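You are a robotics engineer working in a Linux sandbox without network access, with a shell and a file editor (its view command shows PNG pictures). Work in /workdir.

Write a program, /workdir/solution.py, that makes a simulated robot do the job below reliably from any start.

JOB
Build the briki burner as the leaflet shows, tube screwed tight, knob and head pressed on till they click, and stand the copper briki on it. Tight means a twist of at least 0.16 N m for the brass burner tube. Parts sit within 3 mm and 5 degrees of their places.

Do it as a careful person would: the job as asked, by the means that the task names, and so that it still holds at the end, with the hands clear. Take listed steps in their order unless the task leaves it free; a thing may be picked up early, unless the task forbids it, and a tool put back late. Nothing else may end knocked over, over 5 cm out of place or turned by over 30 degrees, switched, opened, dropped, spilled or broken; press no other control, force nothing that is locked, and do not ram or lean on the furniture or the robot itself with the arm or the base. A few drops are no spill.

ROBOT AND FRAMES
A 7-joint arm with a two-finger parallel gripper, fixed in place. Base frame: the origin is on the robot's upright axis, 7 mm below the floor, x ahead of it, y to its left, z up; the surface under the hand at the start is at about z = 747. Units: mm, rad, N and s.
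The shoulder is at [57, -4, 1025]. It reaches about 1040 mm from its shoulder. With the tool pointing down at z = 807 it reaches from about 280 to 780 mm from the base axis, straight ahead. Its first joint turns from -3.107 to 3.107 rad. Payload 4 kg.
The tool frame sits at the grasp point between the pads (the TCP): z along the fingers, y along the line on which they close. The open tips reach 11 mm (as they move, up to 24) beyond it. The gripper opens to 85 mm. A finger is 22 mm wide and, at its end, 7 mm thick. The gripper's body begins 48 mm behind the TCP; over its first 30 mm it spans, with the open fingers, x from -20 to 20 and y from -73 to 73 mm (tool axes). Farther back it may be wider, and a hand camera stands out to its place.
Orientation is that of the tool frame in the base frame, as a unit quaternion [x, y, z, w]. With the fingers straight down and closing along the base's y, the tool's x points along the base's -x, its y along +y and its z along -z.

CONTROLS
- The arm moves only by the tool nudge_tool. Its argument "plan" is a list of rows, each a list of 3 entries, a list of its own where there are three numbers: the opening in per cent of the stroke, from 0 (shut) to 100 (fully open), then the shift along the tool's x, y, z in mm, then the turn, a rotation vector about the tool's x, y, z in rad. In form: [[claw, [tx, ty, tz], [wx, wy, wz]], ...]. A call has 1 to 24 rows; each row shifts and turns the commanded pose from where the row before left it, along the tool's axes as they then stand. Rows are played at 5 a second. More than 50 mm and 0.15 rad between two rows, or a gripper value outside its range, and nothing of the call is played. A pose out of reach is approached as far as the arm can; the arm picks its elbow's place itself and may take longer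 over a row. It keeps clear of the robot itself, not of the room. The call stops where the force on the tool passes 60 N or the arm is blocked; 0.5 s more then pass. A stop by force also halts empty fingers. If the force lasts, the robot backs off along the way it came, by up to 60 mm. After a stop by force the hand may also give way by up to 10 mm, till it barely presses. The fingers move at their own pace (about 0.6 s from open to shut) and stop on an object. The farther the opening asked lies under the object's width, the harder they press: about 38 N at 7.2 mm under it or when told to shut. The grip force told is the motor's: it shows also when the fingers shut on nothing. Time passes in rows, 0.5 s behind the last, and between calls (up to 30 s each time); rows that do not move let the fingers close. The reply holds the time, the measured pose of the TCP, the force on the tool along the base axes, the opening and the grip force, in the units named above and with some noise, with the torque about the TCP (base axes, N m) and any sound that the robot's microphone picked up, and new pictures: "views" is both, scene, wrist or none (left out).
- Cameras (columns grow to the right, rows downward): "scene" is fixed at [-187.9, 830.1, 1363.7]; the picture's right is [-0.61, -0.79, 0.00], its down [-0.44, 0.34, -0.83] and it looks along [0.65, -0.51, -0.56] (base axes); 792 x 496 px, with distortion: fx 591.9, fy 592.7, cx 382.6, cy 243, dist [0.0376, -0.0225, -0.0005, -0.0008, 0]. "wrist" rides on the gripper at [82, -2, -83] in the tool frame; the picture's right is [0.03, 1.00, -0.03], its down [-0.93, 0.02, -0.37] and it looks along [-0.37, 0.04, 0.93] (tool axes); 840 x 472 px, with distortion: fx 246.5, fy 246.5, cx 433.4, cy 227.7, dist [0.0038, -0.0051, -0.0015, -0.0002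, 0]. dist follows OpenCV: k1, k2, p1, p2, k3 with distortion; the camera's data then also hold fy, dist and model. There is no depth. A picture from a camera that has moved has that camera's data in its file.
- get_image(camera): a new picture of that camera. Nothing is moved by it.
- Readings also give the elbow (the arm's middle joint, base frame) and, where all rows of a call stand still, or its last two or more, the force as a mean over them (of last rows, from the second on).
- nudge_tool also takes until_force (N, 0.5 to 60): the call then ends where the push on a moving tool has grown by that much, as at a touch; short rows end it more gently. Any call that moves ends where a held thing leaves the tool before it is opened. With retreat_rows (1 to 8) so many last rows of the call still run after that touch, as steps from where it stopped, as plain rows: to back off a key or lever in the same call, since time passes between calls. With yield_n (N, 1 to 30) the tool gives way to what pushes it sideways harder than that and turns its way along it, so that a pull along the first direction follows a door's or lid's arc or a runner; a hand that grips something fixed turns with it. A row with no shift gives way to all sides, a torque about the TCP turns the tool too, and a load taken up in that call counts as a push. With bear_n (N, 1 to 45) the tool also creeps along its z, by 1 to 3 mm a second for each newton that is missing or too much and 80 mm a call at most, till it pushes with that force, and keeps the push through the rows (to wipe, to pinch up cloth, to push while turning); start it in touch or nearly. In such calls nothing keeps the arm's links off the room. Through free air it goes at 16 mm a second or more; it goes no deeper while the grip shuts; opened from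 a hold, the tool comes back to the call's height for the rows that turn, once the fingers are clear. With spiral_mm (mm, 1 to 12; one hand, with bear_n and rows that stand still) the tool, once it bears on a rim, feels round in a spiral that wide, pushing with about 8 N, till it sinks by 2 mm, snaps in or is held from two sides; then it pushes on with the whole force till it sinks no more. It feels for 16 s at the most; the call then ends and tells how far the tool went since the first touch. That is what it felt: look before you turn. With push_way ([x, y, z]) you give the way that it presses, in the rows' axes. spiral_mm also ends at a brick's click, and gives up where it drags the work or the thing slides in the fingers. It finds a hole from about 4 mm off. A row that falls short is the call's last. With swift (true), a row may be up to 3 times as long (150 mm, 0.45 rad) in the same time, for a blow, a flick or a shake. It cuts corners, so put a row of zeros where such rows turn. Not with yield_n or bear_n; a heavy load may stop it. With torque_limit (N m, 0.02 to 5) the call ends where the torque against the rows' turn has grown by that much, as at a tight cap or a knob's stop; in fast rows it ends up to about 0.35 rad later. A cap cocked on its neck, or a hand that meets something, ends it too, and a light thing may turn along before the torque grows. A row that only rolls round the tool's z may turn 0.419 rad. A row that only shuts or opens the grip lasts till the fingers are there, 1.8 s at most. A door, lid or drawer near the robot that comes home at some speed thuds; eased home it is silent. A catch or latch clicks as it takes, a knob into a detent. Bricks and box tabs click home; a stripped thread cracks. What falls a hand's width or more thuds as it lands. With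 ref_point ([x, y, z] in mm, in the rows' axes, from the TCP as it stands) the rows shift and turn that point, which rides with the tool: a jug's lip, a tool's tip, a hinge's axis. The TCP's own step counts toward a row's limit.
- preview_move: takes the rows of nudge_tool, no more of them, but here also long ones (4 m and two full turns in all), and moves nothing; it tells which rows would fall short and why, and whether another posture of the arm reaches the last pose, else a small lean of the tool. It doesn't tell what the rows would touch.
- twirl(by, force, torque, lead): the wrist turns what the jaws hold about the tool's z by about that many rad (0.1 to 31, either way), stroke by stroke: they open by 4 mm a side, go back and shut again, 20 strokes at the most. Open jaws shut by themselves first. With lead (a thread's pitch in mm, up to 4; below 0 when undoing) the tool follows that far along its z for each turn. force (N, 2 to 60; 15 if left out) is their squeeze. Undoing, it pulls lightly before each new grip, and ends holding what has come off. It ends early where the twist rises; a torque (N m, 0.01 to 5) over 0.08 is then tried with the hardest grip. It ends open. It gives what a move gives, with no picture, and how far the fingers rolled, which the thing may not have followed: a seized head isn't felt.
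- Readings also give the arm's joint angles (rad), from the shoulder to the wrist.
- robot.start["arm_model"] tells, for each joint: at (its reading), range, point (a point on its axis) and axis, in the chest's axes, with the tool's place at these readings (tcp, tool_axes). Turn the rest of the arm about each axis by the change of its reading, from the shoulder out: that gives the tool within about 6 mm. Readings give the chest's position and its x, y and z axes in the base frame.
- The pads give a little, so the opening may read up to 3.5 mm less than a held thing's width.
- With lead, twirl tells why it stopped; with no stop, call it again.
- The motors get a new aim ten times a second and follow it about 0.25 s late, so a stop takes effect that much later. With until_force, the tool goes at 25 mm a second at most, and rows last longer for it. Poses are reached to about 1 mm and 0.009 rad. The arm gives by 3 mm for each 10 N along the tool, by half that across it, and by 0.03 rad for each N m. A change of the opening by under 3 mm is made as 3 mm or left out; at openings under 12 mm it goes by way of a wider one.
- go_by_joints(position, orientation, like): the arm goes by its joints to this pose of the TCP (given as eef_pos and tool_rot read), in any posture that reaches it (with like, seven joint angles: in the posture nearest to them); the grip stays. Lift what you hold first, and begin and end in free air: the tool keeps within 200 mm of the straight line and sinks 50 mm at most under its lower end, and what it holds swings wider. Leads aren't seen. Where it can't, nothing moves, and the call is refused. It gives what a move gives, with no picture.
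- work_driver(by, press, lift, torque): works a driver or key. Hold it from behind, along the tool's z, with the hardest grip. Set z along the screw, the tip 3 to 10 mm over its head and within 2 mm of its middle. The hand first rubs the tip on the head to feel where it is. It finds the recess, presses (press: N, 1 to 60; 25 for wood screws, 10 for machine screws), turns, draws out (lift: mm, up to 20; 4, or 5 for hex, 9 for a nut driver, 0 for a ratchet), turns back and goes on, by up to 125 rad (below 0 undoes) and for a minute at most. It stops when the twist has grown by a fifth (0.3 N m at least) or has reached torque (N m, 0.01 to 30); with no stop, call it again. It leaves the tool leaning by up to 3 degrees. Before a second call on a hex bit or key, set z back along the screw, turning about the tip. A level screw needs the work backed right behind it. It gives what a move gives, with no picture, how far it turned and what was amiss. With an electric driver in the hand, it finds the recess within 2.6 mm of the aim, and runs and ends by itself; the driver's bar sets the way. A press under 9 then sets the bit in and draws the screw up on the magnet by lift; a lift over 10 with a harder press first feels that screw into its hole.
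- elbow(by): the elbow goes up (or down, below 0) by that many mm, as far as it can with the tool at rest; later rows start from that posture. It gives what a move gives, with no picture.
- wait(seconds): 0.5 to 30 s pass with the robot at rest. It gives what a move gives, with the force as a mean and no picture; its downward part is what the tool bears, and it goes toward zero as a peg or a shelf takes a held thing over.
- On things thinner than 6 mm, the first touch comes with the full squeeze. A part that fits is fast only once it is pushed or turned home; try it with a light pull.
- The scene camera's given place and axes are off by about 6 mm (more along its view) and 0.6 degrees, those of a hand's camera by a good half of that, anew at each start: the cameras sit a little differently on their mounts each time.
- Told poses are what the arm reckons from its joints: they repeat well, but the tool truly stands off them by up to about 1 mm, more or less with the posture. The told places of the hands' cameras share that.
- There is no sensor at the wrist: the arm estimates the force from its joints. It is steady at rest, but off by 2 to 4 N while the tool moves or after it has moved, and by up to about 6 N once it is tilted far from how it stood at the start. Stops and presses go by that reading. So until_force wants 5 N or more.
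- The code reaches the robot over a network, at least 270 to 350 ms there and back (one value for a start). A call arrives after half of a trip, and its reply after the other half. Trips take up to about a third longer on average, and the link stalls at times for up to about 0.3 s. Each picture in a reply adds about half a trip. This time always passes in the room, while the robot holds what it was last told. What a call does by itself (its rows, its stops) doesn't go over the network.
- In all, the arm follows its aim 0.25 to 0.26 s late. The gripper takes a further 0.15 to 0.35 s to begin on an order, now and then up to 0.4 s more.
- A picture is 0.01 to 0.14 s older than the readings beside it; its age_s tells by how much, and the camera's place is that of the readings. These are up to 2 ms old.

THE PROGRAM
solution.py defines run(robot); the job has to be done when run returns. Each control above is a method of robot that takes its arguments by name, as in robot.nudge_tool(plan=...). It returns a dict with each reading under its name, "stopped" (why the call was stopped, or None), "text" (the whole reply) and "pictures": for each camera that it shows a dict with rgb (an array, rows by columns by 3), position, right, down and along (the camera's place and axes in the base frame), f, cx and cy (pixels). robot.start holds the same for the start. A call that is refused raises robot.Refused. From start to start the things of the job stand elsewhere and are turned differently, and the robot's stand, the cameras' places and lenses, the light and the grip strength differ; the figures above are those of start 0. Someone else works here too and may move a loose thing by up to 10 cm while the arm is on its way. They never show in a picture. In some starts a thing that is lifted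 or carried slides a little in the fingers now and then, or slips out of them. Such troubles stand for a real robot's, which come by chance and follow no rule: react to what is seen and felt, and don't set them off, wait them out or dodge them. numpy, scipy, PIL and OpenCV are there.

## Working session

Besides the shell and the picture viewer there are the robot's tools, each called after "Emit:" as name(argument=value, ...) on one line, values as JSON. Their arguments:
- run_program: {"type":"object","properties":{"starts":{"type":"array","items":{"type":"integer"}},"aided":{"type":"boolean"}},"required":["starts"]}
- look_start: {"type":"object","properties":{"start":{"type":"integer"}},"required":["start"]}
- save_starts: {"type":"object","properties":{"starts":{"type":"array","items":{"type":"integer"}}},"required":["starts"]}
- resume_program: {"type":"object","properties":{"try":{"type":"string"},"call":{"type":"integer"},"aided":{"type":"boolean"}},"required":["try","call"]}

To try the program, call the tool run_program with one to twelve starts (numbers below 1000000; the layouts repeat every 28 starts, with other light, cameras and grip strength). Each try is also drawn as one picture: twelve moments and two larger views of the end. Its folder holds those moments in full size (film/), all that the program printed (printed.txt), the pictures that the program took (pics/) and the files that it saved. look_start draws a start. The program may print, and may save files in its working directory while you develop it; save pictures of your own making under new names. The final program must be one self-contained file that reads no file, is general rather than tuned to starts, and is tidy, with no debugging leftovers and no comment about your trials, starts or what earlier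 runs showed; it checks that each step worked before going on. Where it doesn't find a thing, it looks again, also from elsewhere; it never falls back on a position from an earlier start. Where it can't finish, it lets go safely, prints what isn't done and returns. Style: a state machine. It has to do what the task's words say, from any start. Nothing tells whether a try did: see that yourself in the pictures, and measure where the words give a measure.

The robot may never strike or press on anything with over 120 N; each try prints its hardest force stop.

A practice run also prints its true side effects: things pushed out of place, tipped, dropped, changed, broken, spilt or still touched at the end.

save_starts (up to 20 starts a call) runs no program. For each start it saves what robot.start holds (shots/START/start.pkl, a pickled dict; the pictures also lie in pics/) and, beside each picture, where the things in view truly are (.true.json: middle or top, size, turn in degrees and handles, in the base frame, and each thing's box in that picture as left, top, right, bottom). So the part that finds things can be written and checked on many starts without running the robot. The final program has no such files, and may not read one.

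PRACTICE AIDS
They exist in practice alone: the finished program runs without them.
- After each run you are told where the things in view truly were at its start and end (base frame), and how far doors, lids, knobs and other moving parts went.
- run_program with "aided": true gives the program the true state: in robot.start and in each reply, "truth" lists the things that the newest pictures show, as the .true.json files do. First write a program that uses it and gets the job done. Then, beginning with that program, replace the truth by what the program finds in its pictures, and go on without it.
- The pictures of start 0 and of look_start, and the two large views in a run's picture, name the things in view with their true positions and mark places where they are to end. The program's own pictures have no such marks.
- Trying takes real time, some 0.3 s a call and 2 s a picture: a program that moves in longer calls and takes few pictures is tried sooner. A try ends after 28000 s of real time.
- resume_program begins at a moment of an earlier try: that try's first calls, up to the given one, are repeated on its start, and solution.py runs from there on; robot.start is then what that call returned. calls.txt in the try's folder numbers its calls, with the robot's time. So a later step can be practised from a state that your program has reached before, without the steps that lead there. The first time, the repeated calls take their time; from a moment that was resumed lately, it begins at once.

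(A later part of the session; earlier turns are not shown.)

```bash
cd /workdir && cat build.sh && wc -l src/*.py
```

```text
#!/bin/sh
# ./build.sh            final;  ./build.sh dev [extra.py]   with hook
cd /workdir
if [ "$1" = dev ]; then shift; cat src/*.py "$@" dev/hook.py > solution.py
else cat src/*.py | grep -v '^ *dbg(' > solution.py; fi
python3 -m py_compile solution.py && wc -l solution.py
  115 src/a_head.py
  242 src/b_arm.py
  175 src/c_shapes.py
  255 src/d_fit.py
  265 src/e_find.py
  265 src/f_bench.py
   64 src/g_grasp.py
  201 src/h_hand.py
  442 src/i_job.py
 2024 total
```

```bash
cd /workdir && cat src/a_head.py src/b_arm.py src/c_shapes.py
```

```text
"""Builds the briki burner and stands the briki on it.

A state machine takes the leaflet's steps in order: knob, tube, wind shield, head,
three pot supports, briki. Each part is found by its colour, measured by fitting its
outline to pictures from the hand camera, and seated by feel.

Lengths are in mm. The parts' dimensions are those that go with a tank 150 mm wide;
the scale of the set at hand is measured.
"""
import contextlib
import functools
import itertools
import operator
import re

import cv2
import numpy as np
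from scipy import ndimage
from scipy.optimize import least_squares
from scipy.spatial import ConvexHull, cKDTree
from scipy.spatial.transform import Rotation

X, Y, Z = np.eye(3)
TAU = 2 * np.pi
by_rating = operator.itemgetter(0)


class Setback(Exception):
    """A step did not work out and has to be taken up again."""


class Refusal(Setback):
    """The robot would not make a move."""


# ---------------------------------------------------------------- geometry

def norm(v):
    return np.linalg.norm(v, axis=-1)


def unit(v):
    return v / np.maximum(norm(v), 1e-9)[..., None]


def wrap(angle):
    return (angle + np.pi) % TAU - np.pi


def heading(angle):
    return np.array([np.cos(angle), np.sin(angle), 0.0])


def bearing(v):
    return np.arctan2(v[1], v[0])


def turn(vector):
    return Rotation.from_rotvec(vector).as_matrix()


def turn_of(matrix):
    return Rotation.from_matrix(matrix).as_rotvec()


def about_y(angle):
    c, s = np.cos(angle), np.sin(angle)
    return np.array([[c, 0, s], [0, 1, 0], [-s, 0, c]])


def about_z(angle):
    c, s = np.cos(angle), np.sin(angle)
    return np.array([[c, -s, 0], [s, c, 0], [0, 0, 1]])


def fingers_down(yaw):
    """The tool's axes with the fingers down and the camera standing out towards yaw."""
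    return about_z(yaw) @ np.diag([1.0, -1.0, -1.0])


class Pose:
    """A place p and axes R (as columns)."""

    def __init__(self, p=(0, 0, 0), R=None):
        self.p = np.array(p, float)
        self.R = np.eye(3) if R is None else R

    def __call__(self, points):
        return np.asarray(points) @ self.R.T + self.p

    def __matmul__(self, other):
        return Pose(self(other.p), self.R @ other.R)

    def __add__(self, shift):
        return Pose(self.p + shift, self.R)

    def inverse(self):
        return Pose(-self.p @ self.R, self.R.T)

    def turned(self, R, pivot):
        return Pose(pivot + R @ (self.p - pivot), R @ self.R)

    @property
    def axis(self):
        return self.R[:, 2]

    @property
    def yaw(self):
        return bearing(self.R[:, 0])

    @property
    def tilt(self):
        return np.arccos(np.clip(self.R[2, 2], -1, 1))


# ---------------------------------------------------------------- the arm

STROKE = 85.0
CAMERA_IN_TOOL = np.array([80.0, 0.0, -82.0])


def tip_reach(opening):
    """How far the finger tips stand beyond the TCP at this opening."""
    return np.sqrt(57.15 ** 2 - (opening / 2 - 5.4) ** 2) - 32.85


class Kinematics:
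    """Shoulder, elbow and wrist of the arm, with the link lengths of its model."""

    SIDE_STEPS = (-11.8, 12.9)

    def __init__(self, start):
        model = start["arm_model"]
        point = np.array(model["point"])
        axis = np.array(model["axis"])
        self.shoulder = np.array(start["chest position"]) + [*point[0, :2], point[1, 2]]
        self.upper = abs((point[3] - point[1]) @ axis[2])
        self.fore = abs((point[5] - point[3]) @ axis[4])
        self.hand = norm(model["tcp"] - point[5])
        self.low, self.high = np.array(model["range"]).T

    def chain(self, q):
        """The elbow, the wrist and the tool's pose at these joint angles."""
        R = about_z(q[0]) @ about_y(q[1])
        elbow = self.shoulder + R @ [0, self.SIDE_STEPS[0], self.upper]
        R = R @ about_z(-q[2]) @ about_y(q[3])
        wrist = elbow + R @ [0, self.SIDE_STEPS[1], self.fore]
        R = R @ about_z(-q[4]) @ about_y(q[5]) @ about_z(np.pi - q[6])
        return elbow, wrist, Pose(wrist + self.hand * R[:, 2], R)

    def postures(self, pose):
        """The joint angles for a pose with the elbow up, for both ways of bending the wrist."""
        w = pose.p - self.hand * pose.axis - self.shoulder
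        bend = np.clip((w @ w - self.upper ** 2 - self.fore ** 2) / (2 * self.upper * self.fore), -1, 1)
        q1, q4 = bearing(w), np.arccos(bend)
        q2 = np.arccos(w[2] / norm(w)) - np.arctan2(self.fore * np.sin(q4), self.upper + self.fore * bend)
        m = (about_z(q1) @ about_y(q2 + q4)).T @ pose.R
        q5, q6, q7 = -np.arctan2(m[1, 2], m[0, 2]), np.arccos(np.clip(m[2, 2], -1, 1)), np.arctan2(m[2, 1], m[2, 0])
        return np.array([[q1, q2, 0, q4, q5, q6, q7], [q1, q2, 0, q4, wrap(q5 + np.pi), -q6, wrap(q7 + np.pi)]])

    def leeway(self, q):
        """How far joint angles stay from their ends and from awkward postures; below 0 they won't do."""
        return min((q - self.low).min() - 0.1, (self.high - q).min() - 0.1,
                   q[3] - 0.22, 2.3 - abs(q[4]), abs(q[5]) - 0.2)

    def solve(self, pose):
        return max(self.postures(pose), key=self.leeway)

    def nearest(self, pose, joints):
        return min(self.postures(pose), key=lambda q: abs(q - joints).sum())

    def slack(self, pose):
        return self.leeway(self.solve(pose))

    def legs(self, first, last):
        """Postures on the way between two others, so close that the tool runs nearly straight between them."""
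        for count in range(1, 6):
            way = np.linspace(first, last, 2 * count + 1)
            places = np.array([self.chain(q)[2].p for q in way])
            bulge = places[1::2] - (places[:-1:2] + places[2::2]) / 2
            if norm(bulge).max() < 130 and bulge[:, 2].min() > -35:
                break
        return way[2::2]

    def outward(self, point):
        return bearing(point - self.shoulder)

    def raised(self, pose, rise):
        """The pose so much higher; drawn in as far as the reach demands, and righted as far as the wrist does."""
        pose = pose + rise * Z
        for _ in range(12):
            wrist = pose.p - self.hand * pose.axis - self.shoulder
            reach = np.sqrt(max((0.992 * (self.upper + self.fore)) ** 2 - wrist[2] ** 2, 0))
            drawn = pose + min(0, reach - norm(wrist[:2])) * heading(bearing(wrist))
            if self.postures(drawn)[0, 5] < self.high[5] - 0.06:
                break
            pose = pose.turned(turn(0.08 * np.cross(pose.axis, -Z)), pose.p)
        return drawn


class Arm:
    """Moves the tool and keeps the newest readings."""

    TWIST = 0.25

    def __init__(self, robot):
        self.robot = robot
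        self.kinematics = Kinematics(robot.start)
        self.reply = robot.start
        self.opening = min(STROKE, self.width)
        self.aim = self.pose
        self.last_holding = self.pose.p
        self.clicked = False

    @property
    def pose(self):
        return Pose(self.reply["eef_pos"], Rotation.from_quat(self.reply["tool_rot"]).as_matrix())

    @property
    def joints(self):
        return np.array(self.reply["joint angles"])

    @property
    def width(self):
        return self.reply["grip_width"]

    @property
    def force(self):
        return np.array(self.reply.get("mean force", self.reply["force"]))

    def call(self, control, **arguments):
        try:
            self.reply = getattr(self.robot, control)(**arguments)
        except self.robot.Refused as refusal:
            raise Refusal(f"{control} was refused: {refusal}") from None
        self.aim = self.pose
        if self.width > 3:
            self.last_holding = self.pose.p
        for sound in re.findall("snap|click|pop", str(self.reply.get("heard"))):
            self.clicked = sound != "pop"
        if "left the tool" in str(self.reply["stopped"]):
            raise Setback("it slipped out of the fingers")
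        return self.reply

    def row(self, shift=(0, 0, 0), twist=(0, 0, 0)):
        return [100 * self.opening / STROKE, [float(v) for v in shift], [float(v) for v in twist]]

    def play(self, rows, **options):
        """Plays rows; tells whether they were stopped."""
        for first in range(0, len(rows), 24):
            if self.call("nudge_tool", plan=rows[first:first + 24], **options)["stopped"]:
                return True
        return False

    def arrive(self, goal):
        """If the tool is as near the goal as the arm's steps allow, the goal is what it aims at."""
        if norm(self.pose.p - goal.p) < 1.6 and norm(turn_of(goal.R.T @ self.pose.R)) < 0.015:
            self.aim = goal

    def go(self, goal, step, **options):
        """Goes straight for the goal in rows no more than step long; tells whether it was stopped."""
        here = self.aim
        shift, twist = goal.p - here.p, turn_of(here.R.T @ goal.R)
        count = int(max(norm(shift) / step, norm(twist) / 0.12)) + 1
        return self.play([self.row(shift @ here.R @ turn(twist * i / count) / count, twist / count)
                          for i in range(count)], **options)

    def move(self, goal, step=25.0):
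        """Goes straight to the goal through free air."""
        for _ in range(3):
            if norm(goal.p - self.aim.p) < 0.3 and norm(turn_of(goal.R.T @ self.aim.R)) < 0.005:
                return
            if self.go(goal, step) or norm(self.force) > 18:
                raise Setback("the hand met something on its way")
            self.arrive(goal)
        if norm(self.pose.p - goal.p) > 10:
            raise Setback("the hand did not get where it was sent")

    def feel(self, goal, force=7.0, step=3.0):
        """Goes slowly to the goal; tells whether it touched something on the way."""
        stopped = self.go(goal, step, until_force=force)
        self.arrive(goal)
        return stopped

    def bear(self, force, **options):
        """Presses straight down with so many newtons."""
        self.play([self.row()] * 8, bear_n=force, push_way=(-Z @ self.pose.R).tolist(), **options)

    def push(self, force):
        """Pushes down till something clicks or the force is reached, then eases off.

        The arm gives outward under load, so each step also steers it back onto its line.
        """
        line = self.pose
        down = -Z - 0.15 * heading(self.kinematics.outward(line.p))

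        def creep(way):
            here = self.pose
            shift = (line.p - here.p) * [1, 1, 0] + way * down
            self.play([self.row(shift @ here.R, turn_of(here.R.T @ line.R)), self.row()])

        for _ in range(4 + int(force / 2)):
            if self.clicked or self.force[2] > force:
                break
            creep(3)
        for _ in range(8):
            if self.force[2] < 5:
                break
            creep(-min(0.7 * self.force[2], 12))

    def twirl(self, angle):
        """Screws what is between the fingers; tells how far they rolled, and the twist that stopped them, if any."""
        self.opening = self.width + 10
        reply = self.call("twirl", by=float(angle), force=20, torque=self.TWIST, lead=float(1.5 * np.sign(angle)))
        stopped = str(reply["stopped"])
        slip = re.search(r"about ([\d.]+) N m", stopped)
        return reply["fingers rolled"], float(slip[1]) if slip else self.TWIST * ("twist" in stopped)

    def wrench(self):
        """Turns on while pressing down, so that the table holds the work; tells the twist reached."""
        self.grip(0)
        self.bear(20)
        readings = []
        for angle in [0] * 4 + [0.04] * 10:
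            self.play([self.row(twist=angle * Z), self.row()])
            readings.append(self.reply["wrist_torque"][2])
            twist = np.mean(readings[-3:]) - np.mean(readings[:4])
            if twist > self.TWIST:
                break
        self.bear(1)
        return twist

    def rise(self, height):
        self.move(self.kinematics.raised(self.aim, height), 12)

    def swing(self, goal, posture):
        """Goes to the goal by the joints. Where the arm finds no way in one go, it first goes a part of it."""
        for share in (1, 0.55, 1, 0.3, 1, 0.75, 1, 0.15, 1, 0.45, 1):
            q = self.joints + share * (posture - self.joints)
            stop = goal if share == 1 else self.kinematics.chain(q)[2]
            with contextlib.suppress(Refusal):
                self.call("go_by_joints", position=stop.p.tolist(), like=q.tolist(),
                          orientation=Rotation.from_matrix(stop.R).as_quat().tolist())
                if self.reply["stopped"] or norm(self.pose.p - stop.p) > 10:
                    raise Setback("the arm was stopped on its way")
                if share == 1:
                    self.arrive(goal)
                    return
        raise Refusal("the arm finds no way there")

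    def grip(self, opening):
        aim = self.aim
        self.opening = float(np.clip(opening, 0, STROKE))
        self.play([self.row()] * 2)
        self.arrive(aim)


# ---------------------------------------------------------------- shapes

def ring(radius, z, count=40):
    angle = np.arange(count) * TAU / count
    return np.c_[radius * np.cos(angle), radius * np.sin(angle), np.full(count, float(z))]


def lathed(*profile):
    """A convex solid of revolution from (radius, height) pairs."""
    return np.vstack([ring(radius, z) for radius, z in profile])


def oblong(length, width, z):
    return np.array([[-1, -1, 0], [1, -1, 0], [1, 1, 0], [-1, 1, 0]]) * [length / 2, width / 2, 0] + z * Z


def box(xs, ys, zs):
    return np.array(list(itertools.product(xs, ys, zs)), float)


def plate(outline, thickness):
    return np.array([(x, side * thickness / 2, z) for x, z in outline for side in (-1, 1)])


def rod(start, end, radius):
    """A round bar between two (x, z) points."""
    slope = about_y(np.arctan2(end[0] - start[0], end[1] - start[1]))
    return np.vstack([ring(radius, 0, 16) @ slope.T + [x, 0, z] for x, z in (start, end)])


def spread_out(points, count):
    """So many of the points, as far from each other as may be."""
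    chosen, gap = [], norm(points - points.mean(0))
    for _ in range(count):
        chosen.append(points[gap.argmax()])
        gap = np.minimum(gap, norm(points - chosen[-1]))
    return np.array(chosen)


def skin_of(solids, spacing):
    """Points about so far apart on the surface of solids."""
    points = []
    for solid in solids:
        for a, b, c in solid[ConvexHull(solid).simplices]:
            u, v = np.meshgrid(*(np.linspace(0, 1, int(2 * norm(end - a) / spacing) + 2) for end in (b, c)))
            points.append(a + np.outer(u[u + v <= 1], b - a) + np.outer(v[u + v <= 1], c - a))
    points = np.vstack([*solids, *points])
    return points[np.unique(np.rint(points / spacing), axis=0, return_index=True)[1]]


class Shape:
    """What a thing looks like, in its own frame (z up from its foot).

    solids: convex pieces, whose joint outline is looked for where it is more than floor above their lowest point.
    paint: the name of its colour.
    marks: loops on faces that look up, or at height 0 on the underside;
        each with +1 if it is brighter outside, -1 if inside, else 0.
    """

    def __init__(self, solids, paint, marks=(), floor=-1.0):
        self.solids, self.paint, self.marks, self.floor = solids, paint, marks, floor

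    def scaled(self, scale):
        return Shape([scale * solid for solid in self.solids], self.paint,
                     [(scale * loop, sign) for loop, sign in self.marks], scale * self.floor)

    def above(self, floor):
        return Shape(self.solids, self.paint, self.marks, floor)

    def at(self, pose):
        return [pose(solid) for solid in self.solids]

    def corners(self):
        return np.vstack(self.solids)

    def faces(self):
        return [np.unique(ConvexHull(solid).equations.round(4), axis=0) for solid in self.solids]

    def distance(self, points):
        """About how far points lie outside; below 0 they are inside."""
        return np.min([(points @ face[:, :3].T + face[:, 3]).max(-1) for face in self.faces], 0)

    def skin(self):
        return skin_of(self.solids, 3)

    def probes(self):
        """Points spread just under the surface."""
        low, high = self.corners.min(0), self.corners.max(0)
        points = np.random.default_rng(0).uniform(low, high, (6000, 3))
        depth, floor = -self.distance(points), min(low[2] + self.floor, high[2])
        return spread_out(points[(depth > 1.5) & (depth < 5) & (points[:, 2] > floor - 5)], 48)


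# The tank's x axis points at its valve stem, a support's away from its arm, the briki's along its handle.
TANK_RADIUS, TANK_TOP = 75.0, 46.5
STEM, STEM_TOP = np.array([50.5, 0.0, 50.3]), 63.2
BOSS_TOP, STUD_TOP = 62.7, 74.7
SOCKET_FLOOR, SOCKET_TOP = 47.0, 72.2
SOCKETS = [Pose(57.9 * heading(angle), about_z(angle)) for angle in np.radians([60, 180, -60])]
KNURL_RADIUS, TUBE_SHOULDER, TUBE_LENGTH = 14.8, 45.5, 60.0
SUPPORT_LENGTH, SUPPORT_THICKNESS = 96.0, 6.3
BLOCK_TOP, SLOT_FLOOR, SLOT_PITCH, SLOT_LEAN = 27.7, 7.6, 42.2, -0.05
BRIKI_RIM, BRIKI_HEIGHT = 31.3, 78.0

SLEEVES = [socket(box((-10, 10), (-6.8, 6.8), (TANK_TOP, SOCKET_TOP))) for socket in SOCKETS]
DRUM = lathed((TANK_RADIUS, 6), (TANK_RADIUS, 42), (74.2, 45), (71.5, TANK_TOP))
SHAPES = {
    "tank": Shape([DRUM, *SLEEVES, lathed((13, TANK_TOP), (13, BOSS_TOP), (5, STUD_TOP))], "blue"),
    "drum": Shape([DRUM], "blue", floor=14),
    "sockets": Shape(SLEEVES, "steel", [(socket(oblong(13.5, 7.15, SOCKET_TOP)), 1) for socket in SOCKETS]
                     + [(socket(oblong(19.9, 13.6, SOCKET_TOP)), -1) for socket in SOCKETS], floor=np.inf),
    "knob": Shape([lathed((13.5, 0), (13.5, 16), (12.8, 18.6), (11.5, 20))], "black", [(ring(3.4, 0), 1)]),
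    "tube": Shape([lathed((KNURL_RADIUS, 0), (KNURL_RADIUS, 16)), lathed((10.6, 16), (10.6, TUBE_SHOULDER)),
                   lathed((6.3, TUBE_SHOULDER), (6.3, 58.5), (5.2, TUBE_LENGTH))], "brass"),
    "shield": Shape([lathed((40.3, 0), (40.3, 16.8))], "steel",
                    [(ring(40.3, 16.8), 0), (ring(7.35, 2.8), 0), (ring(40.3, 0), 0), (ring(7.35, 0), 0)], floor=16),
    "head": Shape([lathed((16.6, 0), (16.6, 14)), lathed((17.9, 14), (17.9, 17.3), (12, 19), (1, 20))], "brass",
                  [(ring(17.8, 17.1), 0), (ring(16.6, 0), 0), (ring(6.7, 0), 1)], floor=15),
    "support": Shape([plate([(-6.35, 0), (6.35, 0), (6.35, 92), (2.3, 96), (-6.35, 96)], SUPPORT_THICKNESS),
                      plate([(-6.35, 84.5), (-6.35, 96), (-35.85, 96), (-35.85, 89.7)], SUPPORT_THICKNESS)], "black"),
    "block": Shape([box((-36.85, 36.85), (-63.3, 63.3), (0, BLOCK_TOP))], "wood",
                   [(oblong(73.7, 126.6, BLOCK_TOP), 0)], floor=24),
    "briki": Shape([lathed((35, 0), (38.5, 5), (39, 14), (36.5, 32), (28.5, 60)),
                    lathed((28.5, 60), (BRIKI_RIM, BRIKI_HEIGHT - 1), (BRIKI_RIM, BRIKI_HEIGHT)),
                    rod((29, 61), (46, 73), 2.7), rod((46, 73), (71, 84), 2.7), rod((71, 84), (125, 104), 6)],
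                   "copper", [(ring(BRIKI_RIM - 0.6, BRIKI_HEIGHT), 0)]),
}


def resting(kind, *leans):
    """The poses of a thing on the table, for leans given as its tilt and its turn about its own axis, in degrees."""
    turns = [about_y(tilt) @ about_z(spin) for tilt, spin in np.radians(leans)]
    return [Pose(-(SHAPES[kind].corners @ R[2]).min() * Z, R) for R in turns]


# The ways in which things can rest on the table, the usual one first.
RESTS = {
    "block": resting("block", (0, 0)),
    "knob": resting("knob", (0, 0), (90, 0), (180, 0)),
    "tube": resting("tube", (98.3, 0), (0, 0)),
    "shield": resting("shield", (0, 0), (90, 0), (180, 0)),
    "head": resting("head", (0, 0), (82, 0), (180, 0)),
    "support": resting("support", (90, 90), (90, -90), (71.8, 180), (90, 0)),
    "briki": resting("briki", (0, 0), (97, 80), (97, -80), (97, 98), (97, -98)),
}
# The poses in which some things are laid down; the knob and the head tip onto their sides from there.
BEDS = {"knob": resting("knob", (105, 0)), "head": resting("head", (100, 0)), "support": RESTS["support"][:3]}


def finger_solids(opening):
    """The fingers, their links and the palm in the tool frame."""
    tip, half = tip_reach(opening), opening / 2
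    knuckle = box((-20, 20), (half + 3, half + 25), [tip - 44])
    finger = [box((-11, 11), (half, half + 7.5), (tip - 38, tip)),
              np.vstack([box((-8, 8), (half + 5, half + 11), [tip - 3]),
                         box((-11, 11), (half + 1, half + 16), [tip - 44])]),
              np.vstack([knuckle, box((-14, 14), (half + 20, half + 36), [tip - 62]),
                         box((-20, 20), (8, 66), [-85])])]
    return finger + [solid * [1, -1, 1] for solid in finger] + [box((-21, 21), (-30, 30), (-85, -47))]


@functools.cache
def hand_balls(opening):
    """The hand as balls (x, y, z, radius) in the tool frame: fingers, links, body, cameras and wrist."""
    solids = finger_solids(opening)
    fingers, links = skin_of(solids[0:2] + solids[3:5], 5), skin_of([solids[2], *solids[5:]], 12)
    return np.vstack([np.c_[fingers, np.zeros(len(fingers))], np.c_[links, np.full(len(links), 2)],
                      [(0, 0, -z, 46) for z in range(125, 320, 30)], [(-35, 0, -120, 32), (55, 0, -115, 26)],
                      [(85, y, -95, 30) for y in (-10, 10)], [(70, y, -160, 27) for y in (-30, 0, 30)]])
```

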